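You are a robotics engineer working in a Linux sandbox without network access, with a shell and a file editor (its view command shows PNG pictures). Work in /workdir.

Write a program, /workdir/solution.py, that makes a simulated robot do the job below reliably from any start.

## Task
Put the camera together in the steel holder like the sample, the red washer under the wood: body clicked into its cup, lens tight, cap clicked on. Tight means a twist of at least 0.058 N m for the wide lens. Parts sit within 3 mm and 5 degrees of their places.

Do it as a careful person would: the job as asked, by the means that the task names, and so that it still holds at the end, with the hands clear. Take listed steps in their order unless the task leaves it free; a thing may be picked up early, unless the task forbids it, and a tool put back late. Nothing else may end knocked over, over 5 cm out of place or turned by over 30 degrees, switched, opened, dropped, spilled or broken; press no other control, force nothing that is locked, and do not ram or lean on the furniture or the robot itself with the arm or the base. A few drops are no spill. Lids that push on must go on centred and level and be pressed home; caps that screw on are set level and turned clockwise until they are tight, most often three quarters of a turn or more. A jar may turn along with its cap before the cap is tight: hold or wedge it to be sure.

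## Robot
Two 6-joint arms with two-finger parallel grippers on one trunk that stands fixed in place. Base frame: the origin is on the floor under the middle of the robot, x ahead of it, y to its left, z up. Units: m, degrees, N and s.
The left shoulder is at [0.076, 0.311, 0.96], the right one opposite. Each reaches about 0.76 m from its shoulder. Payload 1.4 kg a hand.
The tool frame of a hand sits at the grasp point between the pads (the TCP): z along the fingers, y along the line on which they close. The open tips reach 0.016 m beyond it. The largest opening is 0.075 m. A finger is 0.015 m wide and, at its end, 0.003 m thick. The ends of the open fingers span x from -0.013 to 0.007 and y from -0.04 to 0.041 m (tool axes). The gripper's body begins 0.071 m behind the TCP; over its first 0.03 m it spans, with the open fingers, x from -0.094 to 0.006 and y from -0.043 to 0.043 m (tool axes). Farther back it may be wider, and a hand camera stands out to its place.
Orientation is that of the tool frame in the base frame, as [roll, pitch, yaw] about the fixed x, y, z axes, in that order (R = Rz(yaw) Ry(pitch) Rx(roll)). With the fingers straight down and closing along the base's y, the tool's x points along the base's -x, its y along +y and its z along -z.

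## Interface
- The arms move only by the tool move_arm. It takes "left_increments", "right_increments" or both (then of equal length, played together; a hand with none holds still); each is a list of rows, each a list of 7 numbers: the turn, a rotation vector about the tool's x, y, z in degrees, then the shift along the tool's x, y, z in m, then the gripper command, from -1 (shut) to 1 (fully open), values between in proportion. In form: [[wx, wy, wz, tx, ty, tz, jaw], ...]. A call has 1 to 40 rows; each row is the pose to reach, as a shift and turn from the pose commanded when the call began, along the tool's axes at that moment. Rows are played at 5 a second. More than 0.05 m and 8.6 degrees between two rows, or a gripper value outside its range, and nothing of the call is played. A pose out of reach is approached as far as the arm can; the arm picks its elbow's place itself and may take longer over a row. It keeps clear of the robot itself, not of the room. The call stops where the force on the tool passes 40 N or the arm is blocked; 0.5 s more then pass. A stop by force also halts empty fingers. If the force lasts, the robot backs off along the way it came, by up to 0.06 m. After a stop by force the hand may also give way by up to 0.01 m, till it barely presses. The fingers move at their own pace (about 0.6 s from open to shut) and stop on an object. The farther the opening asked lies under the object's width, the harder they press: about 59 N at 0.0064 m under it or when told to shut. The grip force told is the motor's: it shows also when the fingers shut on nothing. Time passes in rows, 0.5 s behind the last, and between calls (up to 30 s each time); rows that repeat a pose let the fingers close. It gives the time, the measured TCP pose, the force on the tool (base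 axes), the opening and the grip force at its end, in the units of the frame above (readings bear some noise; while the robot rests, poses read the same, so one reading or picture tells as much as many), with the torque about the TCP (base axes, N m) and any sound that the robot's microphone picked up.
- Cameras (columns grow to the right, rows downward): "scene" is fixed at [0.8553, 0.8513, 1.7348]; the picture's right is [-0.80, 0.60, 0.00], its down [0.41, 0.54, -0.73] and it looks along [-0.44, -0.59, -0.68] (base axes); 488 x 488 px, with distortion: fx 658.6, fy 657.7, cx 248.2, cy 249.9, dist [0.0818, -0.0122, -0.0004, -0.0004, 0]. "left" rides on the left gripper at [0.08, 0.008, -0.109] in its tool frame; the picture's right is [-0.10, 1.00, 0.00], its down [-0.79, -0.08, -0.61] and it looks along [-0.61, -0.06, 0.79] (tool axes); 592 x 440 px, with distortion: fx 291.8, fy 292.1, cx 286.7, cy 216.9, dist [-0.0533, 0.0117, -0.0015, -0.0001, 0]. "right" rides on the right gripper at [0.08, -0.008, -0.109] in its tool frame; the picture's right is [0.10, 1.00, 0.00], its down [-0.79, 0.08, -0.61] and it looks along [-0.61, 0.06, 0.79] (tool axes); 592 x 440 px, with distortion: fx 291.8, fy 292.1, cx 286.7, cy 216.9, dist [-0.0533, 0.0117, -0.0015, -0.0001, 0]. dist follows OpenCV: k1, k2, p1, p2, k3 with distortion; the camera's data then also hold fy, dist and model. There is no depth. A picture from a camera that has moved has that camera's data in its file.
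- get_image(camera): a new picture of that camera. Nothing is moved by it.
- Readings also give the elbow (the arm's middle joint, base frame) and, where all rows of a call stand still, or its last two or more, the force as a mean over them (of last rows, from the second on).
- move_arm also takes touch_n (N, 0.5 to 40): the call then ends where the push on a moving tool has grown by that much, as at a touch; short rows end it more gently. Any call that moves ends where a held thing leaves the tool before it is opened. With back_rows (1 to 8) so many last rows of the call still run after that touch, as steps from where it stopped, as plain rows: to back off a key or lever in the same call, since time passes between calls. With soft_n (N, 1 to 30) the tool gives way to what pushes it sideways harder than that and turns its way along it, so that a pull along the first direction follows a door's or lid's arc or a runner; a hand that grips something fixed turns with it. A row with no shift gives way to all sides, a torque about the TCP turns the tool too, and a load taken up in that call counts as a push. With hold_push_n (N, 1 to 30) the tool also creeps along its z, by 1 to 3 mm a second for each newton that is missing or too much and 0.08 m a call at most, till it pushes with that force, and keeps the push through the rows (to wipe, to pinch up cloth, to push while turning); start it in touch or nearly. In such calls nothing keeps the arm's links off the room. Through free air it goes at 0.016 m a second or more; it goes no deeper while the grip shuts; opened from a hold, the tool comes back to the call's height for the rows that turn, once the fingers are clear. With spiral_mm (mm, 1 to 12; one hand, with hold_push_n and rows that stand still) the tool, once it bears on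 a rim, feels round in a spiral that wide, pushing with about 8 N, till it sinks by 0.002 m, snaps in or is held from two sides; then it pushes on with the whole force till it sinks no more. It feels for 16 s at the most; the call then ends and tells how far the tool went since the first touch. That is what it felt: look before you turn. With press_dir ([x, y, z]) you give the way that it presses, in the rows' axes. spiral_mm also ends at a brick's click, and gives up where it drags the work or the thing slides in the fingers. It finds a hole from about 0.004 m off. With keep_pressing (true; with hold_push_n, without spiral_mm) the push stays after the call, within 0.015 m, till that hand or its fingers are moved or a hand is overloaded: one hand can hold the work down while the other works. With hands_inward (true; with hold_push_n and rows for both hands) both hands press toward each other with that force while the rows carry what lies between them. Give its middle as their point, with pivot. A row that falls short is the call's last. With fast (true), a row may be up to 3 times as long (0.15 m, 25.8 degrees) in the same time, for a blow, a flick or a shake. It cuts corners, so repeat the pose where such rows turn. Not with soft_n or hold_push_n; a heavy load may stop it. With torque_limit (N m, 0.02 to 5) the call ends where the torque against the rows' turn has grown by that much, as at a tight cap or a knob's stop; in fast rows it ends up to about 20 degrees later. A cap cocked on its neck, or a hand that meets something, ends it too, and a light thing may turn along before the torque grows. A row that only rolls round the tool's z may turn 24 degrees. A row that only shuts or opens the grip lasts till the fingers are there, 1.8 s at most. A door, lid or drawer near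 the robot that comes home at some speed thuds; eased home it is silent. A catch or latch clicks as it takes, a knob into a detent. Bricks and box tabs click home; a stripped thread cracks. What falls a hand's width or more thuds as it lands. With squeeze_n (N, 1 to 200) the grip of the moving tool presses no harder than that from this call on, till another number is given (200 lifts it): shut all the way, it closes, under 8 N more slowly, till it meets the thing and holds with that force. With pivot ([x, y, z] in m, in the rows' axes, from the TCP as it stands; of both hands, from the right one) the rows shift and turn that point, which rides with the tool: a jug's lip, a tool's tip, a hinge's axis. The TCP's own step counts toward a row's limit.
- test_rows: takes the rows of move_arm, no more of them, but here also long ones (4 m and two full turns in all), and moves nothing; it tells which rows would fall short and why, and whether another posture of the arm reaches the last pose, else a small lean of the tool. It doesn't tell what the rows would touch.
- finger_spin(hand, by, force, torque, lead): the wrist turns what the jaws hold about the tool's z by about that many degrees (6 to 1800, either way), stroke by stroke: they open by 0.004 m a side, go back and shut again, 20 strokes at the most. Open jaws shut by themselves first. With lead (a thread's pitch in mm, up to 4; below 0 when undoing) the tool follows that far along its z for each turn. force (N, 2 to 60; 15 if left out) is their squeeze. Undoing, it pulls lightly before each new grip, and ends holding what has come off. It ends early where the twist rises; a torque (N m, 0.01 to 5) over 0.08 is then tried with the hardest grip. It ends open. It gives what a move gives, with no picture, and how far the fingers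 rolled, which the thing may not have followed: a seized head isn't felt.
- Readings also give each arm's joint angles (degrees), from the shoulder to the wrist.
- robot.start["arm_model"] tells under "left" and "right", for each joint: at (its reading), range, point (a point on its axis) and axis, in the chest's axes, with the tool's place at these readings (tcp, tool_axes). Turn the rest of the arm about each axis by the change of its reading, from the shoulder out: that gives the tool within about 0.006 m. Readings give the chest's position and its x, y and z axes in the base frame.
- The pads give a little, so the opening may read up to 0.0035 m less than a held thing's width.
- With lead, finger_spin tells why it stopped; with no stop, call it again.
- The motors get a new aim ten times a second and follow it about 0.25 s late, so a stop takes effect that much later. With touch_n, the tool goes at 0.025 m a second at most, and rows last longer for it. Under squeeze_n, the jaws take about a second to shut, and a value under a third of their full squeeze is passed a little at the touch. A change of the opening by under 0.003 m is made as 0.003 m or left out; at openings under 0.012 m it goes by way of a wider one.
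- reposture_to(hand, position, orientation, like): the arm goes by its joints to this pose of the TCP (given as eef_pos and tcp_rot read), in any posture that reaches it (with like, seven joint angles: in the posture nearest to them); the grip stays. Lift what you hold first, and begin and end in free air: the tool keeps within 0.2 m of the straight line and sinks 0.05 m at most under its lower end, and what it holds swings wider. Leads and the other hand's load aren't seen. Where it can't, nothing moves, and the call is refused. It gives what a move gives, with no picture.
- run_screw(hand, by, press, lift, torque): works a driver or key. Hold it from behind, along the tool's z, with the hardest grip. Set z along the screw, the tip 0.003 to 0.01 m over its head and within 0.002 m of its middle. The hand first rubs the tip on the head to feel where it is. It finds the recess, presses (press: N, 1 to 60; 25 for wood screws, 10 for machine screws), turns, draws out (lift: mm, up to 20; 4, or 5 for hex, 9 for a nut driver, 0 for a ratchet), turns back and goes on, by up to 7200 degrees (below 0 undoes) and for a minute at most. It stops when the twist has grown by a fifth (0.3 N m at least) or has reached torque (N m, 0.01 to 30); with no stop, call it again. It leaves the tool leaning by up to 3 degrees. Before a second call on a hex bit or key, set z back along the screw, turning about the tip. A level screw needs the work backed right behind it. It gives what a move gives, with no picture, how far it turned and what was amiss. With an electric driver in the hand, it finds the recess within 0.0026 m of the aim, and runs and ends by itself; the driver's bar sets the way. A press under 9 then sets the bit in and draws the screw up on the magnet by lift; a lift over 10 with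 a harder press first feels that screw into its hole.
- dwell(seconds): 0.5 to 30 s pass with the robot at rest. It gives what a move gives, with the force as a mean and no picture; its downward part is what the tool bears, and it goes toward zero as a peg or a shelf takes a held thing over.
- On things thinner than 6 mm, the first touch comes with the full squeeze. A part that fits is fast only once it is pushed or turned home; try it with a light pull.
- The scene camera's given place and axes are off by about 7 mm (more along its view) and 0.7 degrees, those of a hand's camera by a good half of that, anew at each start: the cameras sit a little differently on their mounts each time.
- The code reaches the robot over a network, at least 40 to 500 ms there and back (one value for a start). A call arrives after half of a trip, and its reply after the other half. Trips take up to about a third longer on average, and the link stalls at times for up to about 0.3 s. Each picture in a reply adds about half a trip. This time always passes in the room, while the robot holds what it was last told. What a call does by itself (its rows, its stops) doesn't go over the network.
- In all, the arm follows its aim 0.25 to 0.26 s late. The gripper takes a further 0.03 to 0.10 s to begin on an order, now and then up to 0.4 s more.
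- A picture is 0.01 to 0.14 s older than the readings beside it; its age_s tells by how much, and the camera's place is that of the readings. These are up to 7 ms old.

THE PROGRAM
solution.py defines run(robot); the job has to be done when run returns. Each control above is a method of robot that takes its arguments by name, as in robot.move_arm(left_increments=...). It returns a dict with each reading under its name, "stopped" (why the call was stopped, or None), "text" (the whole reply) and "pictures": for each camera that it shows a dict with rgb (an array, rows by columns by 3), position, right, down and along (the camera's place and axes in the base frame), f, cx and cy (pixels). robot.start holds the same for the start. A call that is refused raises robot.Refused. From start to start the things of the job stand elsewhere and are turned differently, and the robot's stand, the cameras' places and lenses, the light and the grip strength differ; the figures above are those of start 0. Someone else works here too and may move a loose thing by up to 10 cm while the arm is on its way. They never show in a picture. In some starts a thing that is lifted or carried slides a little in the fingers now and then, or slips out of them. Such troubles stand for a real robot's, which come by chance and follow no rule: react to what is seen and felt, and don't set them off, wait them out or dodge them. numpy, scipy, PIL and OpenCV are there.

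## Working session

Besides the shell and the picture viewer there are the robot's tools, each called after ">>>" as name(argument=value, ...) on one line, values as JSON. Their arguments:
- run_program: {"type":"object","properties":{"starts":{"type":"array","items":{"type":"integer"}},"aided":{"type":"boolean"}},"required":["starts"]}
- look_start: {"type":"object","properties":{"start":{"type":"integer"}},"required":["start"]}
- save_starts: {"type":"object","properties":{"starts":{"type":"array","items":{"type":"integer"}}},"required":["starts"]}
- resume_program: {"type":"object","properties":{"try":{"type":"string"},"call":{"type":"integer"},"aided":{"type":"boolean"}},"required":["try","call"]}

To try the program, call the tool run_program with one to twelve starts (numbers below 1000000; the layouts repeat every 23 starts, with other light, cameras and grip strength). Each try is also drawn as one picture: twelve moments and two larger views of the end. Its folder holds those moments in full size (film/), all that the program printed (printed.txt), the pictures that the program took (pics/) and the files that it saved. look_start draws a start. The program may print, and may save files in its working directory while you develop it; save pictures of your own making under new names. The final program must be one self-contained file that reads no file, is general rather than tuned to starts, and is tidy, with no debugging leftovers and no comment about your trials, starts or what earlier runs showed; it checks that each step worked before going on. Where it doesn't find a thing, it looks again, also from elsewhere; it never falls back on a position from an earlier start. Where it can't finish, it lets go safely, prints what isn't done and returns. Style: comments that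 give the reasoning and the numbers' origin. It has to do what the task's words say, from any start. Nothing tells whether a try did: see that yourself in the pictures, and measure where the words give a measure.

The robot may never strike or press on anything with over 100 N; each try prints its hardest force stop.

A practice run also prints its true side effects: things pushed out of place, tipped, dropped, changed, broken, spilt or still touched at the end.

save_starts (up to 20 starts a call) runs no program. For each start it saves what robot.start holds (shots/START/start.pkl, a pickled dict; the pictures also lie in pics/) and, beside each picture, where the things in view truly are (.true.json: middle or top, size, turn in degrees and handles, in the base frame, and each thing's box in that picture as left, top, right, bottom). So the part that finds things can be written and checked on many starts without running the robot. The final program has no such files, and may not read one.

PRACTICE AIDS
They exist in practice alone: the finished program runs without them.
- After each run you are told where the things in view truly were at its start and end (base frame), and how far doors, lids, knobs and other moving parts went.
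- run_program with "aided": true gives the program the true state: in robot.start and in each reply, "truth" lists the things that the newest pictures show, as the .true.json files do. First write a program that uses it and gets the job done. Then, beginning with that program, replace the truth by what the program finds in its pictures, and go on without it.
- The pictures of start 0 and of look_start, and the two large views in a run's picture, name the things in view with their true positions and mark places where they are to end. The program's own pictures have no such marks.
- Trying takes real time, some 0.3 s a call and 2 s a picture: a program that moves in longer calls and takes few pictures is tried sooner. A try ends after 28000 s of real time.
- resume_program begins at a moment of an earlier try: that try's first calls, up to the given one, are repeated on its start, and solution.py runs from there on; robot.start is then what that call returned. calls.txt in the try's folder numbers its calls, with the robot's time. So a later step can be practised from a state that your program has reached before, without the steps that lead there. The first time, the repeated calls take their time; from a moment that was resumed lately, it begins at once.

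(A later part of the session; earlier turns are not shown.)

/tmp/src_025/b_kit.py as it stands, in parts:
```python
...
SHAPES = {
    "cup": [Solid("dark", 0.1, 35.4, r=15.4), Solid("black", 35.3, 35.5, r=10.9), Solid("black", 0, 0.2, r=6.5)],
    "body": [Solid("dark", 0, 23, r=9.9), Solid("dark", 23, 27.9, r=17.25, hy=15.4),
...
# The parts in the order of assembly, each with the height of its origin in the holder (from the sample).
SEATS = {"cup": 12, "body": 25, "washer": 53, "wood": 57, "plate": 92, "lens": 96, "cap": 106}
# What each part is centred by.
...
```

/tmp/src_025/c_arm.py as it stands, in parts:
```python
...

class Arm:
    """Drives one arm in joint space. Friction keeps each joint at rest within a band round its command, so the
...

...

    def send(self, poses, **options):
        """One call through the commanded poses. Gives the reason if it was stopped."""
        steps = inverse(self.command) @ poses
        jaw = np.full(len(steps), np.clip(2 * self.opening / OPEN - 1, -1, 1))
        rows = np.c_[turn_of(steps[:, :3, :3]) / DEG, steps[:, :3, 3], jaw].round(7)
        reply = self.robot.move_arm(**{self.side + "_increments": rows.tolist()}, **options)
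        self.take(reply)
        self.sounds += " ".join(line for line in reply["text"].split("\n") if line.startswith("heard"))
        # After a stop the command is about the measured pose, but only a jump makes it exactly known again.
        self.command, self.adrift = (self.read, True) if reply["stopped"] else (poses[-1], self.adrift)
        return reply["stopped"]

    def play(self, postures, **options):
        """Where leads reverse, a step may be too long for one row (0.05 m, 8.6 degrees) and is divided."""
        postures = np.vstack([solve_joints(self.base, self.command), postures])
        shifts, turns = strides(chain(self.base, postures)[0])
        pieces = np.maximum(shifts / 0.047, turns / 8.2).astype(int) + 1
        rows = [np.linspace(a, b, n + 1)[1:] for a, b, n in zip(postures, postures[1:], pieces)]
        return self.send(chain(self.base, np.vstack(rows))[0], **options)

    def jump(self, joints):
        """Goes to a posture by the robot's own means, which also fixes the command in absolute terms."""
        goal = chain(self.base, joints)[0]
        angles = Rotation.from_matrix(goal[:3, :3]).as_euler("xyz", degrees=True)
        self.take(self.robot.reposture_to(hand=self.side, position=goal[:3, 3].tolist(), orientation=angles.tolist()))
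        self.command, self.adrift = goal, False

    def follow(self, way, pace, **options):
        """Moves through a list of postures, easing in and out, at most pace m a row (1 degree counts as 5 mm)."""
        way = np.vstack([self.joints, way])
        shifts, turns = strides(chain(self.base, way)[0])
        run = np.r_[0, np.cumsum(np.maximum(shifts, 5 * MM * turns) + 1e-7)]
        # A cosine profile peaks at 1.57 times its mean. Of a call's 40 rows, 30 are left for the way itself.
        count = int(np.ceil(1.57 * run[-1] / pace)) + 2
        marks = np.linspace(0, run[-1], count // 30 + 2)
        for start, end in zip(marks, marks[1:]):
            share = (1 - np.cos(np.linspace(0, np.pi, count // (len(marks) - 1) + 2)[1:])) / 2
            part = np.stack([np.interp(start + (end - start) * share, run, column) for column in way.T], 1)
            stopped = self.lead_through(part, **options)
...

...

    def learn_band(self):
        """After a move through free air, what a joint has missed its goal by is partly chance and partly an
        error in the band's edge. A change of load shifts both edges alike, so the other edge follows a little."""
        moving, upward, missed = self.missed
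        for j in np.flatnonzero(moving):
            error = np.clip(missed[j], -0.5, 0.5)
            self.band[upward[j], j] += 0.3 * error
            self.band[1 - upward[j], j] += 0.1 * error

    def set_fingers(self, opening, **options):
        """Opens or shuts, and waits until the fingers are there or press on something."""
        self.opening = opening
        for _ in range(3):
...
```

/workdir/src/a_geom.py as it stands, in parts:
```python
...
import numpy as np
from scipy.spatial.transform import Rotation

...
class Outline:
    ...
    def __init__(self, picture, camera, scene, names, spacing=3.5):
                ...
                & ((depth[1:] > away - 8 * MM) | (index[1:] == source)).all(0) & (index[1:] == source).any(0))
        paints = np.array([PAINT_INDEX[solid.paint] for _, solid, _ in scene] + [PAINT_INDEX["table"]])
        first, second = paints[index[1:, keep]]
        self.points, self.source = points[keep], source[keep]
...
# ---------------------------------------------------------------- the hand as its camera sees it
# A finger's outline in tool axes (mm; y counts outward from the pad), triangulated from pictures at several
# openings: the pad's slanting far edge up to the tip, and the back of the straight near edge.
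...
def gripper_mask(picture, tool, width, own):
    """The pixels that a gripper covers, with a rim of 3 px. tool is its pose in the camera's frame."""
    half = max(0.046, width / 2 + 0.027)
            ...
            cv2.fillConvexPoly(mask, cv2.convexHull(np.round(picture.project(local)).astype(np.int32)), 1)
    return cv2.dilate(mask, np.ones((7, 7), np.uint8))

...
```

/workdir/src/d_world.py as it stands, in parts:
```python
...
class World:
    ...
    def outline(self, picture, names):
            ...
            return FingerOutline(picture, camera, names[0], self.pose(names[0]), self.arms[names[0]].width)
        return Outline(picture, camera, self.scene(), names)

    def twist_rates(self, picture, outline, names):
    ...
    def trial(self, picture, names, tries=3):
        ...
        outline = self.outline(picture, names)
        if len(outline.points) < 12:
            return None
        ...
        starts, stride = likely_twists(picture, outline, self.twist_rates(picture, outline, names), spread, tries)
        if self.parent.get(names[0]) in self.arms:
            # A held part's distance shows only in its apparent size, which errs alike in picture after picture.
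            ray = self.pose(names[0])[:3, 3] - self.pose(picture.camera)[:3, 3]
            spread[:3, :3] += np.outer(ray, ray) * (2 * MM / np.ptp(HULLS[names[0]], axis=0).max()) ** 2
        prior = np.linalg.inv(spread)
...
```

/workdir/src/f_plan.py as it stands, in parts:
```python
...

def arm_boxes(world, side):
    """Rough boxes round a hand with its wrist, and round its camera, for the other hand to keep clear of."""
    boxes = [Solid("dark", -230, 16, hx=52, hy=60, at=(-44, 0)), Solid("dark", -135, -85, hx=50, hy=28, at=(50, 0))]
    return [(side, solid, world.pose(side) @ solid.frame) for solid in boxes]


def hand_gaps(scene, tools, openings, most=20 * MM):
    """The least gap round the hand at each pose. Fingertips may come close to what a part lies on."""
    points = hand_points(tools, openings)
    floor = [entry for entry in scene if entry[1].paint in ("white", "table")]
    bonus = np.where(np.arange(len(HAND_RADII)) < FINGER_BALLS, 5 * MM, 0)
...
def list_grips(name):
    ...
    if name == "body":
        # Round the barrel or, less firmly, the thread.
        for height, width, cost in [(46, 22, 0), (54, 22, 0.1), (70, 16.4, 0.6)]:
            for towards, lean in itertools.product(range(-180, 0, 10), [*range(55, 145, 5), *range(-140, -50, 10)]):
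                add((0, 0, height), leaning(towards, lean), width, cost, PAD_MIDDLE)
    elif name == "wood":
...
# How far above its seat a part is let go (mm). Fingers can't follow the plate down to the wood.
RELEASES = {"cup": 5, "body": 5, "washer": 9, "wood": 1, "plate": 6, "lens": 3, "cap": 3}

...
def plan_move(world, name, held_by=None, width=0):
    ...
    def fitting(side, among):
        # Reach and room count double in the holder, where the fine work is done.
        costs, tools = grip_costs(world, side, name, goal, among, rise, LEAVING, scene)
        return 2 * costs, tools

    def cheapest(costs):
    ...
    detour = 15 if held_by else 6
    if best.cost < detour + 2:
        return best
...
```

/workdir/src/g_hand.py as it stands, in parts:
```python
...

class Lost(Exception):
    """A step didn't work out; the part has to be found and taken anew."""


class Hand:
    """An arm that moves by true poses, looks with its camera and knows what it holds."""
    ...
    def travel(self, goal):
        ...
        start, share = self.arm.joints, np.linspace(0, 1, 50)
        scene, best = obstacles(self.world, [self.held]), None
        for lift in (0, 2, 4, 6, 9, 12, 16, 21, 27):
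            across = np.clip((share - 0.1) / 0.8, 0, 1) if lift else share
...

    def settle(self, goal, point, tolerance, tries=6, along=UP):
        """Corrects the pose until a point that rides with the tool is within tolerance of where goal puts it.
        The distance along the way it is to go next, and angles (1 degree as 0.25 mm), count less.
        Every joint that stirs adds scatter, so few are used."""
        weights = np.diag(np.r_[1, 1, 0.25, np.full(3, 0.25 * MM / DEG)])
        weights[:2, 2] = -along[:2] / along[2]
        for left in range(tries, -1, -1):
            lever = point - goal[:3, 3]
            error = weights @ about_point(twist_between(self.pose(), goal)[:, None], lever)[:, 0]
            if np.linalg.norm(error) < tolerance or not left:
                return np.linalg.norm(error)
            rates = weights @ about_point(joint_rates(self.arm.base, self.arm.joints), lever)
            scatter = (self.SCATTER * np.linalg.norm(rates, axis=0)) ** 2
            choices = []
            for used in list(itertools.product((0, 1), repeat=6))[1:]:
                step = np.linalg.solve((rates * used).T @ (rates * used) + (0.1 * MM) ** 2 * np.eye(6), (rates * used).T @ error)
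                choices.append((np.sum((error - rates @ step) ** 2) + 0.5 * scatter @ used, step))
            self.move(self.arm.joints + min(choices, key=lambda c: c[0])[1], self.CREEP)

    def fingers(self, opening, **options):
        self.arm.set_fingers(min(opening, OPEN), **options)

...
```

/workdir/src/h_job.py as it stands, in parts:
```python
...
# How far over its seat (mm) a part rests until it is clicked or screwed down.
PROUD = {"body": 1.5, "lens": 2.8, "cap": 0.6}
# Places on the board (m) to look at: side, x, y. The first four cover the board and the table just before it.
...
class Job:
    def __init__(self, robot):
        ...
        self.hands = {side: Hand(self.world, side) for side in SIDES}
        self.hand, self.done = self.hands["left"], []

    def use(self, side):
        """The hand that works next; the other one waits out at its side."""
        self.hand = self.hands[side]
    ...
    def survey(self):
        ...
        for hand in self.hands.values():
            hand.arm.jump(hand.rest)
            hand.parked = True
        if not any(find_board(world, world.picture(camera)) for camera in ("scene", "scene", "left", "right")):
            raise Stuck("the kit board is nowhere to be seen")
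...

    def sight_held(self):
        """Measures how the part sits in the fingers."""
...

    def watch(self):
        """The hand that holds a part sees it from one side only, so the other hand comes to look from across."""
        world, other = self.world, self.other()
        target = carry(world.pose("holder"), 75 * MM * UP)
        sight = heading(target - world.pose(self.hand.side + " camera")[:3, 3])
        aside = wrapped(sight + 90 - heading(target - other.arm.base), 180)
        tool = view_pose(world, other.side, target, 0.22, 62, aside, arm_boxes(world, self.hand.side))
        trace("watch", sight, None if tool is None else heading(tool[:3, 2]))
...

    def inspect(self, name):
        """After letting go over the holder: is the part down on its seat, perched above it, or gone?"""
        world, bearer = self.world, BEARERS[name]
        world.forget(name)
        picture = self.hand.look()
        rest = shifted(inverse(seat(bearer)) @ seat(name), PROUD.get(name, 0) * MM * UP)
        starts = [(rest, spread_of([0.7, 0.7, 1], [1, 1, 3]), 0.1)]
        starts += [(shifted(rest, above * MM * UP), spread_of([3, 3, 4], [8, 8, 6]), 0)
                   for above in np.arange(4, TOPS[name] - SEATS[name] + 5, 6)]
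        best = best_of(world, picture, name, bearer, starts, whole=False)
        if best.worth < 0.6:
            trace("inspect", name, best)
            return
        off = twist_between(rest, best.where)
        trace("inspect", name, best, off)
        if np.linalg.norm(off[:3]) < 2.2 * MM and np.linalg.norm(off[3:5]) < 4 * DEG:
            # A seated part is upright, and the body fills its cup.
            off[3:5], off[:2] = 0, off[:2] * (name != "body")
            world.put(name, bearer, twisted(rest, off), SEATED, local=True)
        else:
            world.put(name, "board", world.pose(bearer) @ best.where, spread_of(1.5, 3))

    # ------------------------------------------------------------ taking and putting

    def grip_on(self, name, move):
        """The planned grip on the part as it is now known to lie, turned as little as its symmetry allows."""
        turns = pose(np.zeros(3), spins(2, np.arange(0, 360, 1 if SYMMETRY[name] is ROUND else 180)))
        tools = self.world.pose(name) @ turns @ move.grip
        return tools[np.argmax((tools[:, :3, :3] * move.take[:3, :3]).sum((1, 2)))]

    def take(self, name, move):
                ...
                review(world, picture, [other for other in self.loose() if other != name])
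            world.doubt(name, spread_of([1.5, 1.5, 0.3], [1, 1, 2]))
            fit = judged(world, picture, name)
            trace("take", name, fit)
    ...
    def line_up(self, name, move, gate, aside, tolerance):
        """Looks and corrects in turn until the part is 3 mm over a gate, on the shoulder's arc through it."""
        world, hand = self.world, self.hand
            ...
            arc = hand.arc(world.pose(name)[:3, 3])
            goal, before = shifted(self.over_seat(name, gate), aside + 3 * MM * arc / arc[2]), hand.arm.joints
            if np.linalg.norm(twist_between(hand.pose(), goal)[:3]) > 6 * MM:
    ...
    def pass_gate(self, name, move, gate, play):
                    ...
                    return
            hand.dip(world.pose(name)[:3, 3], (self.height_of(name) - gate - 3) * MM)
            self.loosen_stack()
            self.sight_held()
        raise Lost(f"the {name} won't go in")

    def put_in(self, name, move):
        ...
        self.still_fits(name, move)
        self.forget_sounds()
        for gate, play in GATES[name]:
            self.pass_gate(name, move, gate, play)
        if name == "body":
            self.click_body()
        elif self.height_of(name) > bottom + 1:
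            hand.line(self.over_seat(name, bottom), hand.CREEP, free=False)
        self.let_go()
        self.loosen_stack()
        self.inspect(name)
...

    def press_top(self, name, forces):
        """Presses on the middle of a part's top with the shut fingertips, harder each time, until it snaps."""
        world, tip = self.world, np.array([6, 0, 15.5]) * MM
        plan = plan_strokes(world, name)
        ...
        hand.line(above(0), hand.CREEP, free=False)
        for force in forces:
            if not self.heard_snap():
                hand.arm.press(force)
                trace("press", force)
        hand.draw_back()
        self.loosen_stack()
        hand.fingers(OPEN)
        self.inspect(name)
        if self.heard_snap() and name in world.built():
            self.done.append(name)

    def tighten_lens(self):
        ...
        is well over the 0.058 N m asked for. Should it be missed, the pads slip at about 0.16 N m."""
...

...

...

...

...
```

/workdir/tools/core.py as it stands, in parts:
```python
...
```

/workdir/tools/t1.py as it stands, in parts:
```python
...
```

```bash
cd /workdir; python3 - <<'E'
import re
def sub(f,a,b,n=1):
    s=open('src/'+f).read(); assert s.count(a)>=1,(f,a); open('src/'+f,'w').write(s.replace(a,b) if n==0 else s.replace(a,b,n))
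sub('a_geom.py','from scipy.spatial.transform import Rotation','from scipy.spatial import cKDTree\nfrom scipy.spatial.transform import Rotation')
sub('a_geom.py','''        paints = np.array([PAINT_INDEX[solid.paint] for _, solid, _ in scene] + [PAINT_INDEX["table"]])
''','''        # Edges that fall together in the picture count once, or a fit would gain by tipping a ring edge-on.
        shown = np.flatnonzero(keep)
        for i, j in shown[cKDTree(picture.project(carry(back, points[shown]))).query_pairs(0.55 * spacing, output_type="ndarray")]:
            keep[j] &= not keep[i]
        paints = np.array([PAINT_INDEX[solid.paint] for _, solid, _ in scene] + [PAINT_INDEX["table"]])
''')
sub('a_geom.py','"""The pixels that a gripper covers, with a rim of 3 px.','"""The pixels that a gripper covers, with a rim of 3 px (2 px if it is the other hand\'s, and far).')
sub('a_geom.py','return cv2.dilate(mask, np.ones((7, 7), np.uint8))','return cv2.dilate(mask, np.ones((7, 7) if own else (5, 5), np.uint8))')
sub('d_world.py','''        return Outline(picture, camera, self.scene(), names)
''','''        # Little shows of a part in the other hand, so its edges are sampled more closely.
        across = self.parent[names[0]] in self.arms and self.parent[names[0]] != self.parent[picture.camera]
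        return Outline(picture, camera, self.scene(), names, 2.0 if across else 3.5)
''')
sub('d_world.py','''        if self.parent.get(names[0]) in self.arms:
            # A held part's''','''        if names[0] in SEATS:
            # A part's''')
sub('d_world.py','(2 * MM / np.ptp','(1.5 * MM / np.ptp')
sub('d_world.py','len(outline.points) < 12','len(outline.points) < 9',0)
sub('b_kit.py','Solid("dark", 0.1, 35.4, r=15.4), Solid("black", 35.3, 35.5, r=10.9)','Solid("dark", 0.1, 35.65, r=15.4), Solid("black", 35.55, 35.75, r=10.9)')
sub('h_job.py',s0:=open('src/h_job.py').read().split('    def sight_held(self):')[1].split('    def watch')[0],'''
        """Measures how the part sits in the fingers, with the other hand's camera too if that is watching.
        A slide that one camera can't see the other can, so each gets to have the first word on it."""
        world, name = self.world, self.hand.held
        if not self.hand.holds():
            raise Lost(f"the {name} has slipped out")
        pictures = [hand.look() for hand in (self.hand, self.other()) if not hand.parked]
        state, cov, accounts = world.state, world.cov, []
        for slide, order, handicap in [(CREPT, 1, 0), (SLID, 1, 0.1), (SLID, -1, 0.1)][:len(pictures) + 1]:
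            world.state, world.cov = state, cov.copy()
            world.doubt(name, slide)
            worth, best = -handicap * len(pictures), 0
            for picture in pictures[::order]:
                fit = judged(world, picture, name, 4)
                if fit.score > 0.25:
                    world.adopt(fit)
                    worth, best = worth + fit.worth, max(best, fit.score)
            accounts.append(SimpleNamespace(worth=worth, score=best, state=world.state, cov=world.cov))
        best = max(accounts, key=lambda account: account.worth)
        world.adopt(best)
        trace("held", name, *accounts)
        if not best.score:
            raise Lost(f"the {name} can't be made out between the fingers")

''')
E
cat > tools/t6.py <<'E'
# replay sight_held on logged picture pairs:  t6.py RUN [part]
exec(open('/workdir/tools/snap.py').read())
acc=[]
def trace(k,n,*a): acc[:]=a
def replay(run,parts):
    S=Snaps(run); out=[]
    for i,n in enumerate(S.calls):
        job,T,cam,data=S.at(n)
        h=job.hand
        if not h.held or cam!=h.side or (parts and h.held not in parts) or job.other().parked or n+1 not in S.calls: continue
        _,T2,cam2,data2=S.at(n+1)
        if cam2==cam: continue
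        D={cam:data,cam2:data2}; job.world.robot=SimpleNamespace(get_image=lambda camera:{'pictures':{camera:D[camera]}})
        t=time.time()
        try: job.sight_held()
        except Lost as e: print(n,e); continue
        w=job.world; e=inverse(w.pose('holder'))@w.pose(h.held); r=inverse(T2['holder'])@T2[h.held]
        out.append((h.held,n,np.r_[(e-r)[:3,3]*1e3,angle_between(e[:3,2],UP),angle_between(r[:3,2],UP)],[a.worth for a in acc],time.time()-t))
    return out
if __name__=='__main__':
    out=replay(sys.argv[1],[a for a in sys.argv[2:] if a in SEATS])
    for p in SEATS:
        o=[x for x in out if x[0]==p]
        if o:
            E=np.array([x[2] for x in o]); print(p,len(o),'mean',E[:,:3].mean(0),'sd',E[:,:3].std(0),'slid',sum(np.argmax(x[3])>0 for x in o),'t%.1f'%np.mean([x[4] for x in o]))
            if '-v' in sys.argv:
                for x in o: print('   ',x[1],x[2],np.array(x[3]))
E
export OMP_NUM_THREADS=1; (python3 tools/t6.py 026_start3 > /tmp/o1 2>&1 &  python3 tools/t6.py 026_start13 > /tmp/o2 2>&1; wait); cat /tmp/o1 /tmp/o2
```

```text
cup 10 mean [-0.25  0.29  0.31] sd [0.29 0.28 0.51] slid 1 t0.7
body 9 mean [ 0.26  0.09 -0.08] sd [0.52 0.61 0.23] slid 0 t0.9
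washer 7 mean [0.31 0.23 0.54] sd [0.32 0.29 0.16] slid 0 t0.8
wood 8 mean [-0.88  1.72  1.07] sd [0.45 0.53 0.26] slid 8 t1.0
plate 3 mean [ 0.31 -0.01  0.65] sd [0.32 0.35 0.24] slid 0 t0.7
lens 6 mean [0.17 0.35 0.73] sd [0.18 0.27 0.33] slid 0 t0.6
cap 4 mean [-0.27  0.89  0.13] sd [0.14 0.29 0.14] slid 0 t0.7
cup 11 mean [ 1.14 -0.25 -0.43] sd [0.82 0.31 0.99] slid 1 t0.7
body 10 mean [ 0.28  0.77 -0.14] sd [0.6  0.45 0.39] slid 0 t0.9
washer 12 mean [-0.45  0.38  0.39] sd [0.38 0.35 0.38] slid 0 t0.7
wood 11 mean [0.3  0.27 0.77] sd [0.27 0.36 0.25] slid 0 t0.8
plate 4 mean [ 0.33 -0.21  0.77] sd [0.52 0.06 0.32] slid 0 t0.7
lens 6 mean [-0.13 -0.12  1.13] sd [0.16 0.16 0.22] slid 0 t0.6
cap 9 mean [-0.58 -0.55  1.12] sd [0.24 0.35 0.32] slid 0 t0.6
```

```bash
cd /workdir; export OMP_NUM_THREADS=1; (python3 tools/t6.py 026_start3 wood -v > /tmp/o1 2>&1 &  python3 tools/t6.py 026_start8 washer -v 2>&1 | head -12 > /tmp/o2; wait); cat /tmp/o1 /tmp/o2; grep -E 'wood' runs/026_start3/trace.txt | cut -c1-130 | head -14; cat tools/dev.py | head -40
```

```text
wood 8 mean [-0.88  1.72  1.07] sd [0.45 0.53 0.26] slid 8 t0.8
    214 [0.19 0.58 1.08 0.78 1.  ] [1.63 1.43 2.99]
    218 [-0.6   2.05  0.84  3.29  4.  ] [1.63 1.43 2.81]
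    221 [-1.22  2.4   1.54  3.77  4.  ] [1.68 1.48 2.83]
    225 [-0.86  2.19  0.99  3.93  4.  ] [1.67 1.47 2.91]
    228 [-1.05  1.72  1.41  3.77  4.  ] [1.66 2.48 2.94]
    231 [-1.34  1.37  0.94  4.02  4.  ] [1.6  2.43 2.86]
    238 [-1.1   1.72  1.08  3.7   4.  ] [2.64 2.83 2.83]
    241 [-1.03  1.69  0.69  3.68  4.  ] [2.71 2.51 2.9 ]
washer 11 mean [-0.93 -0.13  0.11] sd [0.48 0.47 0.5 ] slid 0 t0.6
    270 [ 0.12 -0.64  0.76  4.26  5.  ] [2.45 2.26 2.27]
    277 [-1.48 -0.7   0.88 24.95 25.  ] [2.77 2.55 2.58]
    294 [-1.06 -0.63  0.54 32.42 32.  ] [2.65 2.48 2.51]
    311 [-1.22 -0.38  0.21 32.26 32.  ] [2.65 2.5  2.53]
    328 [-0.75 -0.25 -0.02 32.27 32.  ] [2.66 2.5  2.58]
    345 [-1.56 -0.23 -0.21 32.24 32.  ] [2.68 2.51 2.5 ]
    362 [-1.35 -0.25 -0.28 32.3  32.  ] [2.72 2.56 2.51]
    365 [-1.16 -0.06 -0.48 32.24 32.  ] [2.71 2.56 2.54]
    368 [-0.48  0.68 -0.52 31.72 32.  ] [2.69 2.53 2.59]
    371 [-0.75  0.39 -0.32 31.19 31.  ] [2.73 2.57 2.6 ]
    389 [-0.51  0.65  0.66 14.06 14.  ] [1.43 1.25 0.61]
198 plan wood left final c1.9 w50 take(h-90 l50) put(h-90 l50)
202 take wood [w1.43 s0.67 i0.99] T: -122.0 -150.0 -0.5 t0 y0 E: -122.5 -151.1 0.1 t0 y-0
204 take wood [w1.54 s0.74 i0.97] T: -122.0 -150.0 -0.5 t0 y0 E: -122.4 -151.3 0.3 t0 y0
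206 take wood [w1.57 s0.69 i0.84] T: -122.0 -150.0 -0.5 t0 y0 E: -122.5 -150.4 0.5 t0 y0
210 held wood [w1.63 s0.74 i0.78] [w1.64 s0.75 i0.78] T: -123.0 -149.0 22.5 t0 y0 E: -123.7 -150.4 22.9 t1 y0
214 held wood [w1.69 s0.75 i0.78] [w1.68 s0.75 i0.78] T: 0.3 1.0 117.5 t1 y-0 E: 0.3 0.1 121.5 t3 y0
215 side wood [w0.98 s0.20 i0.64] T: 0.3 1.0 117.5 t1 y-0 E: 0.5 0.3 121.7 t3 y0
218 held wood [w1.68 s0.75 i0.78] [w1.68 s0.75 i0.78] T: 1.2 0.0 102.5 t4 y-0 E: 0.6 -0.3 106.2 t1 y-0
219 side wood [w0.98 s0.22 i0.64] T: 1.2 0.0 102.5 t4 y-0 E: 0.7 -0.1 106.2 t1 y-0
221 held wood [w1.72 s0.78 i0.78] [w1.72 s0.78 i0.78] T: 0.2 0.0 93.5 t4 y-0 E: -1.0 0.3 97.9 t1 y-0
222 side wood [w0.97 s0.18 i0.63] T: 0.2 0.0 93.5 t4 y-0 E: -0.9 0.3 97.9 t1 y-0
222 gate wood 104 97.9 T: 0.2 0.0 93.5 t4 y-0 E: -0.9 0.3 97.9 t1 y-0
225 held wood [w1.71 s0.78 i0.78] [w1.71 s0.78 i0.78] T: 2.2 1.0 87.5 t4 y-0 E: 1.5 0.4 91.3 t0 y0
226 side wood [w0.99 s0.21 i0.61] T: 2.2 1.0 87.5 t4 y-0 E: 1.5 0.4 91.3 t0 y0
TRUE_NAMES={'grooved cup':('cup',-18,0),'camera body':('body',-39.4,0),'red washer':('washer',-2,0),'door piece':('wood',-17.5,90),'brass plate':('plate',-2,0),
 'wide lens':('lens',-8.3,0),'lens cap':('cap',-6,0),'camera holder':('holder',-37,90),'camera sample':('sample',-30,90),'white kit board':('board',-8,90)}
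def true_poses(truth):
    out={}
    for t in truth or []:
        if 'size' in t and t['name'] in TRUE_NAMES:
            n,dz,yaw=TRUE_NAMES[t['name']]
            out[n]=pose(t['centre'],about_z(t['yaw'])@turn([t['tilt']*DEG,0,0]))@pose([0,0,dz*MM],about_z(yaw))
    return out
def draw(pic,outline=None,trust=None,out=None,sc=2):
    im=cv2.resize(np.ascontiguousarray((255*(pic.rgb[...,::-1]/255.)**.75).astype(np.uint8)),None,fx=sc,fy=sc,interpolation=cv2.INTER_CUBIC)
    if outline is not None:
        for i,p in enumerate(outline.pixels):
            u,v=((p+.5)*sc-.5).round().astype(int); cv2.circle(im,(u,v),1,(0,255,0) if trust is None or trust[i]>.4 else (0,0,255),-1)
    if out: cv2.imwrite(out,im)
    return im
```

```bash
cd /workdir; cat > tools/ed.py <<'E'
def sub(f,a,b,n=1):
    s=open('/workdir/src/'+f).read(); assert s.count(a)>=1,(f,a[:80]); assert n==0 or s.count(a)==1,('many',f,a[:80]); open('/workdir/src/'+f,'w').write(s.replace(a,b))
def between(f,a,b,new):
    "replace from the start of a up to (not including) b"
    s=open('/workdir/src/'+f).read(); assert s.count(a)==1,(f,a,s.count(a)); i=s.index(a); j=s.index(b,i+len(a)) if b else len(s); open('/workdir/src/'+f,'w').write(s[:i]+new+s[j:])
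E
python3 - <<'E'
exec(open('/workdir/tools/ed.py').read())
# ---- arm
sub('g_hand.py','''class Lost(Exception):
    """A step didn't work out; the part has to be found and taken anew."""


''','')
sub('c_arm.py','class Arm:','''class Lost(Exception):
    """A step didn't work out; the hand has to get clear and begin it anew."""


class Arm:''')
between('c_arm.py','    def send(self','    def follow','''    def send(self, poses, **options):
        """One call through the commanded poses. Gives the reason if it was stopped or fell short."""
        steps = inverse(self.command) @ poses
        jaw = np.full(len(steps), np.clip(2 * self.opening / OPEN - 1, -1, 1))
        rows = np.c_[turn_of(steps[:, :3, :3]) / DEG, steps[:, :3, 3], jaw].round(7)
        try:
            reply = self.robot.move_arm(**{self.side + "_increments": rows.tolist()}, **options)
        except self.robot.Refused as refusal:
            return f"refused: {refusal}"
        self.take(reply)
        self.sounds += " ".join(line for line in reply["text"].split("\\n") if line.startswith("heard"))
        stopped = reply["stopped"] or ("out of reach" if "out of reach" in reply["text"] else None)
        # After a stop the command is about the measured pose, but only a jump makes it exactly known again.
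        self.command, self.adrift = (self.read, True) if stopped else (poses[-1], self.adrift)
        return stopped

    def play(self, postures, **options):
        """Where leads reverse, a step may be too long for one row (0.05 m, 8.6 degrees) and is divided."""
        postures = np.vstack([solve_joints(self.base, self.command), postures])
        shifts, turns = strides(chain(self.base, postures)[0])
        pieces = np.maximum(shifts / 0.047, turns / 8.2).astype(int) + 1
        rows = np.vstack([np.linspace(a, b, n + 1)[1:] for a, b, n in zip(postures, postures[1:], pieces)])
        return self.send(chain(self.base, rows[:40])[0], **options) or (self.play(rows[40:], **options) if len(rows) > 40 else None)

    def jump(self, joints):
        """Goes to a posture by the robot's own means, which also fixes the command in absolute terms. Where
        the robot declines that, the command merely stays a little uncertain."""
        goal = chain(self.base, joints)[0]
        angles = Rotation.from_matrix(goal[:3, :3]).as_euler("xyz", degrees=True)
        try:
            reply = self.robot.reposture_to(hand=self.side, position=goal[:3, 3].tolist(), orientation=angles.tolist())
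        except self.robot.Refused:
            return
        self.take(reply)
        self.command, self.adrift = (self.read, True) if reply["stopped"] else (goal, False)

''')
between('c_arm.py','    def learn_band','    def set_fingers','''    def learn_band(self):
        """After a move through free air, what a joint has missed its goal by is partly chance and partly an
        error in the band's edge. A change of load shifts both edges alike, so the other edge follows a little.
        The elbow and the wrist's pitch scatter most, and so are slowest to be believed."""
        moving, upward, missed = self.missed
        for j in np.flatnonzero(moving):
            error = np.clip(missed[j], -0.4, 0.4) * (0.1 if j in (2, 3) else 0.25)
            self.band[upward[j], j] += error
            self.band[1 - upward[j], j] += error / 3
        self.band += 0.02 * (self.BAND - self.band)

''')
# ---- planner
sub('f_plan.py','''        # Round the barrel or, less firmly, the thread.
        for height, width, cost in [(46, 22, 0), (54, 22, 0.1), (70, 16.4, 0.6)]:
''','''        # Round the barrel; the thread is too short and thin to hold it by.
        for height, cost in [(46, 0), (54, 0.1)]:
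''')
sub('f_plan.py','leaning(towards, lean), width, cost, PAD_MIDDLE)','leaning(towards, lean), 22, cost, PAD_MIDDLE)')
between('f_plan.py','def arm_boxes','def hand_gaps','''def arm_boxes(world, side):
    """Rough boxes round a hand with its wrist, its camera and its forearm, for the other hand to keep clear of."""
    boxes = [Solid("dark", -230, 16, hx=52, hy=60, at=(-44, 0)), Solid("dark", -135, -85, hx=50, hy=28, at=(50, 0))]
    arm = world.arms[side]
    forearm = pose(chain(arm.base, arm.joints)[1][2], about_z(arm.joints[0]) @ about_y(arm.joints[1:3].sum()))
    return ([(side, solid, world.pose(side) @ solid.frame) for solid in boxes]
            + [(side, Solid("dark", -40, 285, hx=65, hy=40), forearm @ pose([-FOREARM[2] / 2, 0, 0]))])


''')
sub('f_plan.py','''        # Reach and room count double in the holder, where the fine work is done.
        costs, tools = grip_costs(world, side, name, goal, among, rise, LEAVING, scene)
        return 2 * costs, tools
''','''        # Reach and room count double in the holder, where the fine work is done. The straighter the elbow,
        # the more the hand's height scatters: by 1 mm at 60 degrees of bend, by 2 to 3 mm at 35.
        costs, tools = grip_costs(world, side, name, goal, among, rise, LEAVING, scene)
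        return 2 * costs + (35 / (world.postures(side, tools)[:, 2] - STRAIGHT_ELBOW + 3)) ** 2, tools
''')
sub('f_plan.py','if best.cost < detour + 2:','if best.cost < detour + 2.5:')
# ---- hand
sub('g_hand.py','''        scene, best = obstacles(self.world, [self.held]), None
''','''        other = next(side for side in SIDES if side != self.side)
        scene, best = obstacles(self.world, [self.held]) + arm_boxes(self.world, other), None
''')
between('g_hand.py','    def settle','    def fingers','''    def settle(self, goal, point, tolerance, tries=6, along=UP):
        """Corrects the pose until a point that rides with the tool is within tolerance of where goal puts it.
        The distance along the way it is to go next, and angles (1 degree as 0.25 mm), count less, and not at all
        within the arm's own scatter. Every joint that stirs adds scatter, so few are used."""
        weights = np.diag(np.r_[1, 1, 0.25, np.full(3, 0.25 * MM / DEG)])
        weights[:2, 2] = -along[:2] / along[2]
        allowed = 0.25 * MM * np.array([0, 0, 1.3, 0.7, 0.7, 0.7])
        for _ in range(tries):
            lever = point - goal[:3, 3]
            error = weights @ about_point(twist_between(self.pose(), goal)[:, None], lever)[:, 0]
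            if np.linalg.norm(np.maximum(np.abs(error) - allowed, 0)) < tolerance:
                return
            rates = weights @ about_point(joint_rates(self.arm.base, self.arm.joints), lever)
            scatter = (self.SCATTER * np.linalg.norm(rates, axis=0)) ** 2
            choices = []
            for used in list(itertools.product((0, 1), repeat=6))[1:]:
                step = np.linalg.solve((rates * used).T @ (rates * used) + (0.1 * MM) ** 2 * np.eye(6), (rates * used).T @ error)
                choices.append((np.sum((error - rates @ step) ** 2) + 0.3 * scatter @ used, step))
            self.move(self.arm.joints + min(choices, key=lambda c: c[0])[1], self.CREEP)

''')
# ---- job
sub('b_kit.py','"cap": 106}','"cap": 105}')
sub('h_job.py','"cap": 0.6}','"cap": 1.8}')
sub('f_plan.py','"lens": 3, "cap": 3}','"lens": 3, "cap": 4}')
sub('h_job.py','''            hand.arm.jump(hand.rest)
            hand.parked = True
''','''            hand.arm.jump(hand.rest)
            hand.parked = not hand.arm.adrift
''')
sub('h_job.py','target, 0.22, 62, aside','target, 0.22, 72, aside')
sub('h_job.py','carry(world.pose("holder"), 75 * MM * UP)','carry(world.pose("holder"), 85 * MM * UP)')
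sub('h_job.py','''            world.doubt(name, spread_of([1.5, 1.5, 0.3], [1, 1, 2]))
''','''            world.doubt(name, spread_of([1, 1, 0.2], [0.7, 0.7, 1.5]))
''')
sub('h_job.py','is 3 mm over a gate','is 4 mm over a gate')
sub('h_job.py','aside + 3 * MM * arc','aside + 4 * MM * arc')
sub('h_job.py','(self.height_of(name) - gate - 3) * MM','(self.height_of(name) - gate - 4) * MM')
sub('h_job.py','''        self.loosen_stack()
        hand.go(shifted(move.put, (TOPS''','''        self.loosen_stack()
        self.other().park()
        hand.go(shifted(move.put, (TOPS''')
sub('h_job.py','''    def press_top(self, name, forces):
        """Presses on the middle of a part's top with the shut fingertips, harder each time, until it snaps."""''','''    def press_top(self, name, forces):
        """Presses on the middle of a part's top with the shut fingertips, harder each time, until it snaps, and
        once more so that it is home all round."""''')
sub('h_job.py','''        for force in forces:
            if not self.heard_snap():
                hand.arm.press(force)
                trace("press", force)
        hand.draw_back()
''','''        self.forget_sounds()
        for force in forces:
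            snapped = self.heard_snap()
            hand.arm.press(force)
            trace("press", force)
            if snapped and force >= 18:
                break
        hand.draw_back()
''')
sub('h_job.py','''        if self.heard_snap() and name in world.built():
            self.done.append(name)
''','''        # A part that had snapped in already when it was set down makes no sound, but lies low.
        if name in world.built() and (self.heard_snap() or self.height_of(name) < SEATS[name] + PROUD[name] / 2):
            self.done.append(name)
''')
sub('h_job.py','(4, 7, 10, 14, 18, 22) if name == "cap" else (18, 22, 26)','(10, 14, 18, 22, 26) if name == "cap" else (18, 22, 26, 30)')
between('h_job.py','    def tighten_lens','    # ------------------------------------------------------------ one part after','''    def tighten_lens(self):
        """Turns the lens clockwise stroke by stroke. Its thread (1 mm a turn) takes three turns, and 24 degrees
        more bring the 0.058 N m asked for. Once the twist has risen by 0.08 N m, one firmer stroke follows.
        The motors' friction can hide the rise; then the pads, which slip at 0.12 to 0.2 N m, set the twist."""
        world, plan = self.world, plan_strokes(self.world, "lens")
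        hand, gap = self.use(plan.side), 2 * SHAPES["lens"][0].r + 10 * MM

        def arc():
            tools = shifted(world.pose("holder") @ plan.tools, world.pose("lens")[:3, 3] - carry(world.pose("holder"), seat("lens")[:3, 3]))
            # The last strokes are of 45 degrees, or slipping pads would walk off the lens.
            return tools[max(len(tools) - 10, 0) // 2:][:10] if self.resisted or self.turned > 1020 else tools

        hand.arm.opening, tight = gap, False
        hand.go(shifted(arc()[0], 0.03 * way_back(arc()[0])))
        hand.look()
        hand.line(shifted(arc()[0], 3 * MM * UP), 0.6 * hand.SLOW)
        while True:
            self.loosen_stack()
            hand.look()
            tools = arc()
            hand.settle(tools[0], carry(tools[0], PAD_END), 0.8 * MM, 3)
            hand.fingers(0, squeeze_n=SQUEEZES["lens"])
            if not -4 * MM < hand.arm.width - 2 * SHAPES["lens"][0].r < 1.5 * MM:
                raise Lost("the fingers didn't close on the lens")
            # One call for the whole stroke: the growth of the torque is counted from each call's start.
            start = hand.pose()
            stopped = hand.arm.follow(world.postures(hand.side, tools[1:]), 0.029, torque_limit=0.12 if self.resisted else 0.08)
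            swing = -twist_between(start, hand.pose())[5] / DEG
            self.turned += swing
            world.state["lens"] = shifted(world.state["lens"], -swing / 360 * MM * UP * (self.turned < 1100))
            hand.fingers(gap)
            trace("stroke", self.turned, stopped)
            if stopped and "torque" not in stopped and "left the tool" not in stopped:
                raise Lost(stopped)
            # Resistance in the first two turns is a jolt or a lens that sits askew, not its seat.
            tight, self.resisted = self.resisted or self.turned > 1230, bool(stopped) and self.turned > 720
            if tight or (stopped and not self.resisted):
                break
            back = np.vstack([tools[np.argmax((tools[:, :3, :3] * hand.pose()[:3, :3]).sum((1, 2)))::-1], arc()[:1]])
            hand.move(world.postures(hand.side, back[back[:, :3, :3].reshape(-1, 9) @ back[0, :3, :3].ravel() >= (back[-1, :3, :3] * back[0, :3, :3]).sum() - 1e-6]), hand.BRISK)
        hand.draw_back()
        world.doubt("lens", spread_of([0.1, 0.1, 1.5], 0.1))
        hand.look()
        trace("lens", self.height_of("lens"), tight)
        if tight and self.height_of("lens") < SEATS["lens"] + PROUD["lens"] / 2:
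            self.done.append("lens")
        elif tight:
            self.turned, self.resisted = 360 * (SEATS["lens"] + PROUD["lens"] - self.height_of("lens")), False

''')
E
grep -n "back = np.vstack" -B3 -A3 src/h_job.py
```

```text
369-            tight, self.resisted = self.resisted or self.turned > 1230, bool(stopped) and self.turned > 720
370-            if tight or (stopped and not self.resisted):
371-                break
372:            back = np.vstack([tools[np.argmax((tools[:, :3, :3] * hand.pose()[:3, :3]).sum((1, 2)))::-1], arc()[:1]])
373-            hand.move(world.postures(hand.side, back[back[:, :3, :3].reshape(-1, 9) @ back[0, :3, :3].ravel() >= (back[-1, :3, :3] * back[0, :3, :3]).sum() - 1e-6]), hand.BRISK)
374-        hand.draw_back()
375-        world.doubt("lens", spread_of([0.1, 0.1, 1.5], 0.1))
```

```bash
cd /workdir; python3 - <<'E'
exec(open('/workdir/tools/ed.py').read())
sub('h_job.py','''            return tools[max(len(tools) - 10, 0) // 2:][:10] if''','''            return tools[:10] if''')
between('h_job.py','            back = np.vstack([tools[np.argmax','        hand.draw_back()\n        world.doubt("lens"','''            reached = np.argmax((tools[:, :3, :3] * hand.pose()[:3, :3]).sum((1, 2)))
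            hand.move(world.postures(hand.side, tools[reached::-1]), hand.BRISK)
''')
sub('h_job.py','''        self.hand, self.done = self.hands["left"], []
''','''        self.hand, self.done = self.hands["left"], []
        # How far the lens has been turned on its thread (degrees), and whether it has begun to resist.
        self.turned, self.resisted = 0, False
''')
sub('h_job.py','''        self.forget_sounds()
        for gate, play''','''        self.forget_sounds()
        self.turned, self.resisted = 0, False
        for gate, play''')
E
cat > /tmp/t.py <<'E'
exec(open('/workdir/tools/snap.py').read())
import re
for run in sys.argv[1:]:
    S=Snaps(run)
    for l in open('/workdir/runs/%s/trace.txt'%run):
        m=re.match(r'(\d+) (inspect (\w+)|lens )',l)
        if not m: continue
        n=int(m[1]); name=m[3] or 'lens'
        job,T,pic=S.look(n); w=job.world
        w.put(name,BEARERS[name],inverse(w.pose(BEARERS[name]))@w.pose('holder')@pose([0,0,(inverse(T['holder'])@T[name])[2,3]],seat(name)[:3,:3]),spread_of([.7,.7,2],[.5,.5,2]),local=True)
        for k in range(2):
            w.doubt(name,spread_of([0,0,2],0)); f=w.fit(pic,[name])
        print(run,n,rel(T,name),'| E',est(job,name),'%.2f'%f.score,'| holder z err %.1f'%((w.pose('holder')-T['holder'])[2,3]*1e3))
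E
export OMP_NUM_THREADS=1; python3 /tmp/t.py 026_start3 026_start13 026_start8
```

```text
026_start3 81 cup 0.0 0.0 12.0 t0.0 y109 | E cup -0.0 -0.1 12.1 t0.2 y0 0.59 | holder z err -0.6
026_start3 151 body 0.0 0.0 25.6 t0.0 y91 | E body -0.2 0.3 25.3 t0.2 y90 0.54 | holder z err -0.8
026_start3 198 washer 0.0 0.0 53.0 t0.0 y-96 | E washer 0.3 -0.0 53.3 t0.4 y0 0.56 | holder z err -0.8
026_start3 246 wood 0.0 1.0 57.5 t0.0 y0 | E wood 0.1 -0.2 57.5 t0.5 y0 0.62 | holder z err -0.9
026_start3 275 plate 0.0 0.0 92.0 t0.0 y-172 | E plate 0.1 0.1 92.2 t0.5 y-0 0.57 | holder z err -0.9
026_start3 318 lens 0.0 -1.0 98.7 t0.0 y61 | E lens -0.1 0.1 99.0 t0.3 y-0 0.67 | holder z err -1.1
026_start3 417 lens 0.0 1.0 95.7 t0.0 y20 | E lens 0.3 0.5 96.4 t0.1 y0 0.75 | holder z err -1.1
026_start3 450 cap 0.0 1.0 106.0 t0.0 y134 | E cap -0.0 0.1 105.9 t0.3 y-0 0.68 | holder z err -1.1
026_start3 466 cap 0.0 0.0 104.0 t0.0 y134 | E cap 0.1 0.2 104.7 t0.2 y-0 0.63 | holder z err -1.1
026_start13 101 cup 0.0 -1.0 12.0 t0.0 y77 | E cup -0.0 -0.3 12.1 t0.2 y0 0.59 | holder z err -0.2
026_start13 157 body 1.0 0.0 25.6 t0.0 y90 | E body 0.1 -0.1 25.6 t0.4 y90 0.68 | holder z err -0.5
026_start13 223 washer 1.0 0.0 53.0 t0.0 y-74 | E washer 0.4 0.1 53.3 t0.1 y-0 0.56 | holder z err -0.5
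026_start13 286 wood 0.0 -1.0 57.5 t0.0 y179 | E wood -0.0 -0.4 57.6 t0.2 y-0 0.59 | holder z err -0.7
026_start13 325 plate 0.0 0.0 92.0 t0.0 y150 | E plate 0.0 0.0 92.5 t0.4 y-0 0.48 | holder z err -0.7
026_start13 364 lens 0.0 0.0 98.7 t0.0 y101 | E lens -0.4 -0.4 98.6 t0.1 y0 0.71 | holder z err -0.8
026_start13 523 lens 0.0 0.0 95.7 t0.0 y15 | E lens 0.1 0.3 95.9 t0.1 y-0 0.72 | holder z err -0.9
026_start8 95 cup 0.0 0.0 12.0 t0.0 y-3 | E cup -0.0 0.0 12.1 t0.1 y0 0.67 | holder z err -0.2
026_start8 253 body 0.0 0.0 25.6 t0.0 y92 | E body -0.3 0.1 25.7 t0.3 y90 0.55 | holder z err -0.6
```

```bash
cd /workdir; python3 - <<'E'
exec(open('/workdir/tools/ed.py').read())
sub('b_kit.py','"cap": 105}','"cap": 104.5}')
sub('h_job.py','"cap": 1.8}','"cap": 1.5}')
between('h_job.py','    def inspect','    # ------------------------------------------------------------ taking','''    def inspect(self, name):
        """After letting go over the holder: is the part down on its seat, perched above it, or gone?"""
        world, bearer = self.world, BEARERS[name]
        world.forget(name)
        picture = self.hand.look()
        home, proud = inverse(seat(bearer)) @ seat(name), PROUD.get(name, 0) * MM
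        starts = [(shifted(home, above * UP), spread_of([0.7, 0.7, 1], [1, 1, 3]), 0.1) for above in {0, proud}]
        starts += [(shifted(home, proud * UP + above * MM * UP), spread_of([3, 3, 4], [8, 8, 6]), 0)
                   for above in np.arange(4, TOPS[name] - SEATS[name] + 5, 6)]
        best = best_of(world, picture, name, bearer, starts, whole=False)
        if best.worth < 0.6:
            trace("inspect", name, best)
            return
        off = twist_between(home, best.where)
        if np.linalg.norm(off[:3] - np.clip(off[2], 0, proud) * UP) < 2.2 * MM and np.linalg.norm(off[3:5]) < 4 * DEG:
            # A seated part is upright, and the body fills its cup.
            off[3:5], off[:2] = 0, off[:2] * (name != "body")
            world.put(name, bearer, twisted(home, off), SEATED, local=True)
            if proud:
                world.doubt(name, spread_of([0, 0, 2], 0))
                world.fit(picture, [name])
        else:
            world.put(name, "board", world.pose(bearer) @ best.where, spread_of(1.5, 3))
        trace("inspect", name, best, off)

    def lies_low(self, name):
        """Whether a part is nearer to its seat than to where it rests before it is made fast."""
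        return name in self.world.built() and self.height_of(name) < SEATS[name] + PROUD[name] / 2

''')
sub('h_job.py','''        if name in world.built() and (self.heard_snap() or self.height_of(name) < SEATS[name] + PROUD[name] / 2):''','''        if self.lies_low(name) or (self.heard_snap() and name in world.built()):''')
between('h_job.py','        world.doubt("lens", spread_of([0.1, 0.1, 1.5], 0.1))','    # ------------------------------------------------------------ one part after','''        self.loosen_stack()
        self.inspect("lens")
        if tight and self.lies_low("lens"):
            self.done.append("lens")
        elif tight and "lens" in world.built():
            self.turned, self.resisted = 360 * (SEATS["lens"] + PROUD["lens"] - self.height_of("lens")), False

''')
E
export OMP_NUM_THREADS=1; (python3 tools/t4.py 0 1 2 3 4 5 6 7 8 9 10 11 > /tmp/o1 2>&1 &  python3 tools/t4.py 12 13 14 15 16 17 18 19 20 21 22 > /tmp/o2 2>&1; wait); cat /tmp/o1 /tmp/o2 | grep -v '  no ' | awk '/^==/{printf "\n%s %s %s %s:",$2,$3,$4,$5; next} {n=split($0,a,"|"); printf " %s",$1; for(i=2;i<=n;i++){split(a[i],b," "); printf " %s%s",b[1],b[2]}; if($0~/NONE/) printf " NONE"; printf ";"}'
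```

```text
0 [0.56 0.01] : cap lc4.6;
1 [ 0.6 -0.04]: wood rc9.1 rc1.6; cap lc4.7;
2 [0.56 0.01] : body lc7.4 lc0.6; cap lc5.0;
3 [0.56 0.01] : body lc7.7 lc0.6; cap lc5.0;
4 [ 0.66 -0.09]: body lc8.8 rc0.7; wood rc9.2 rc1.7; plate lc11.5 rc3.2; cap rc5.3;
5 [0.66 0.06] : body lc7.5 lc0.7; wood rc9.9 rc2.1; cap lc5.4;
6 [0.66 0.06] : cup rc10.6 lc1.6; wood rc9.6 rc2.1; cap lc5.4;
7 [ 0.56 -0.09]: body lc6.4; cap lc4.7;
8 [ 0.51 -0.09]: cap rc4.5;
9 [0.66 0.11] : wood rc9.4 rc1.7; cap lc5.2;
10 [ 0.6 -0.04]: wood rc9.5 rc1.8; cap rc4.8;
11 [0.51 0.06] : body lc7.7 lc0.7; cap lc4.5;
12 [ 0.6 -0.04]: wood rc8.9 rc1.6; cap rc4.6;
13 [0.51 0.01] : cap lc4.9;
14 [0.6 0.06] : body lc8.3 lc0.8; wood rc10.4 lc1.6; cap lc5.9;
15 [0.51 0.06] : cap lc4.5;
16 [ 0.56 -0.09]: cap rc4.9;
17 [0.51 0.06] : body lc8.1 lc0.6; cap lc4.5;
18 [0.56 0.01] : body NONE; cap lc5.1;
19 [0.6 0.06] : body lc8.3 lc0.6; wood lc9.4 lc1.7; cap lc5.1;
20 [0.6 0.06] : wood rc10.5 lc3.0; cap lc5.1;
21 [ 0.6 -0.04]: body NONE; wood rc9.1 rc1.6; cap lc4.9;
22 [0.6 0.06] : cup lc10.3 lc1.5; body lc7.6; wood lc9.3 lc1.8; cap lc5.1;
```

```bash
cd /workdir; cat > /tmp/t.py <<'E'
import sys; args=sys.argv[1:]; sys.argv=['x']; __name__='m'
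exec(open('tools/t4.py').read())
ims=[]
for s in map(int,args):
    st,T=load(s); im=np.full((420,560,3),255,np.uint8); B=T['board']
    f=lambda p:np.c_[280-(p[:,1]-B[1,3])*800,190-(p[:,0]-B[0,3])*800].astype(np.int32)
    for n in ['board','sample','holder']+list(SEATS):
        if n in T:
            for so in SHAPES[n]: cv2.polylines(im,[cv2.convexHull(f(carry(T[n]@so.frame,so.hull)))],True,PAINTS[so.paint][::-1],1)
    print(s,'B',B[:2,3],{n:np.round(np.r_[(T[n]-B)[:2,3]*1e3,heading(T[n][:3,2] if n=='body' else T[n][:3,0])]).astype(int).tolist() for n in SEATS if n in T})
    cv2.putText(im,str(s),(5,20),0,.7,(0,0,0)); ims.append(im)
cv2.imwrite('view/a.png',np.hstack(ims))
E
python3 /tmp/t.py 18 21
```

```text
18 B [0.49 0.01] {'cup': [-112, -29, 91], 'body': [-4, 138, 8], 'washer': [-55, 205, -90], 'wood': [-62, -150, 0], 'plate': [40, 210, -90], 'lens': [-28, 24, -7], 'cap': [21, 292, 158]}
21 B [ 0.55 -0.04] {'cup': [-110, 72, 174], 'body': [72, 72, 89], 'washer': [-55, 205, -90], 'wood': [-42, 81, 15], 'plate': [40, 210, -90], 'lens': [-99, -23, 127], 'cap': [-132, 171, -10]}
```

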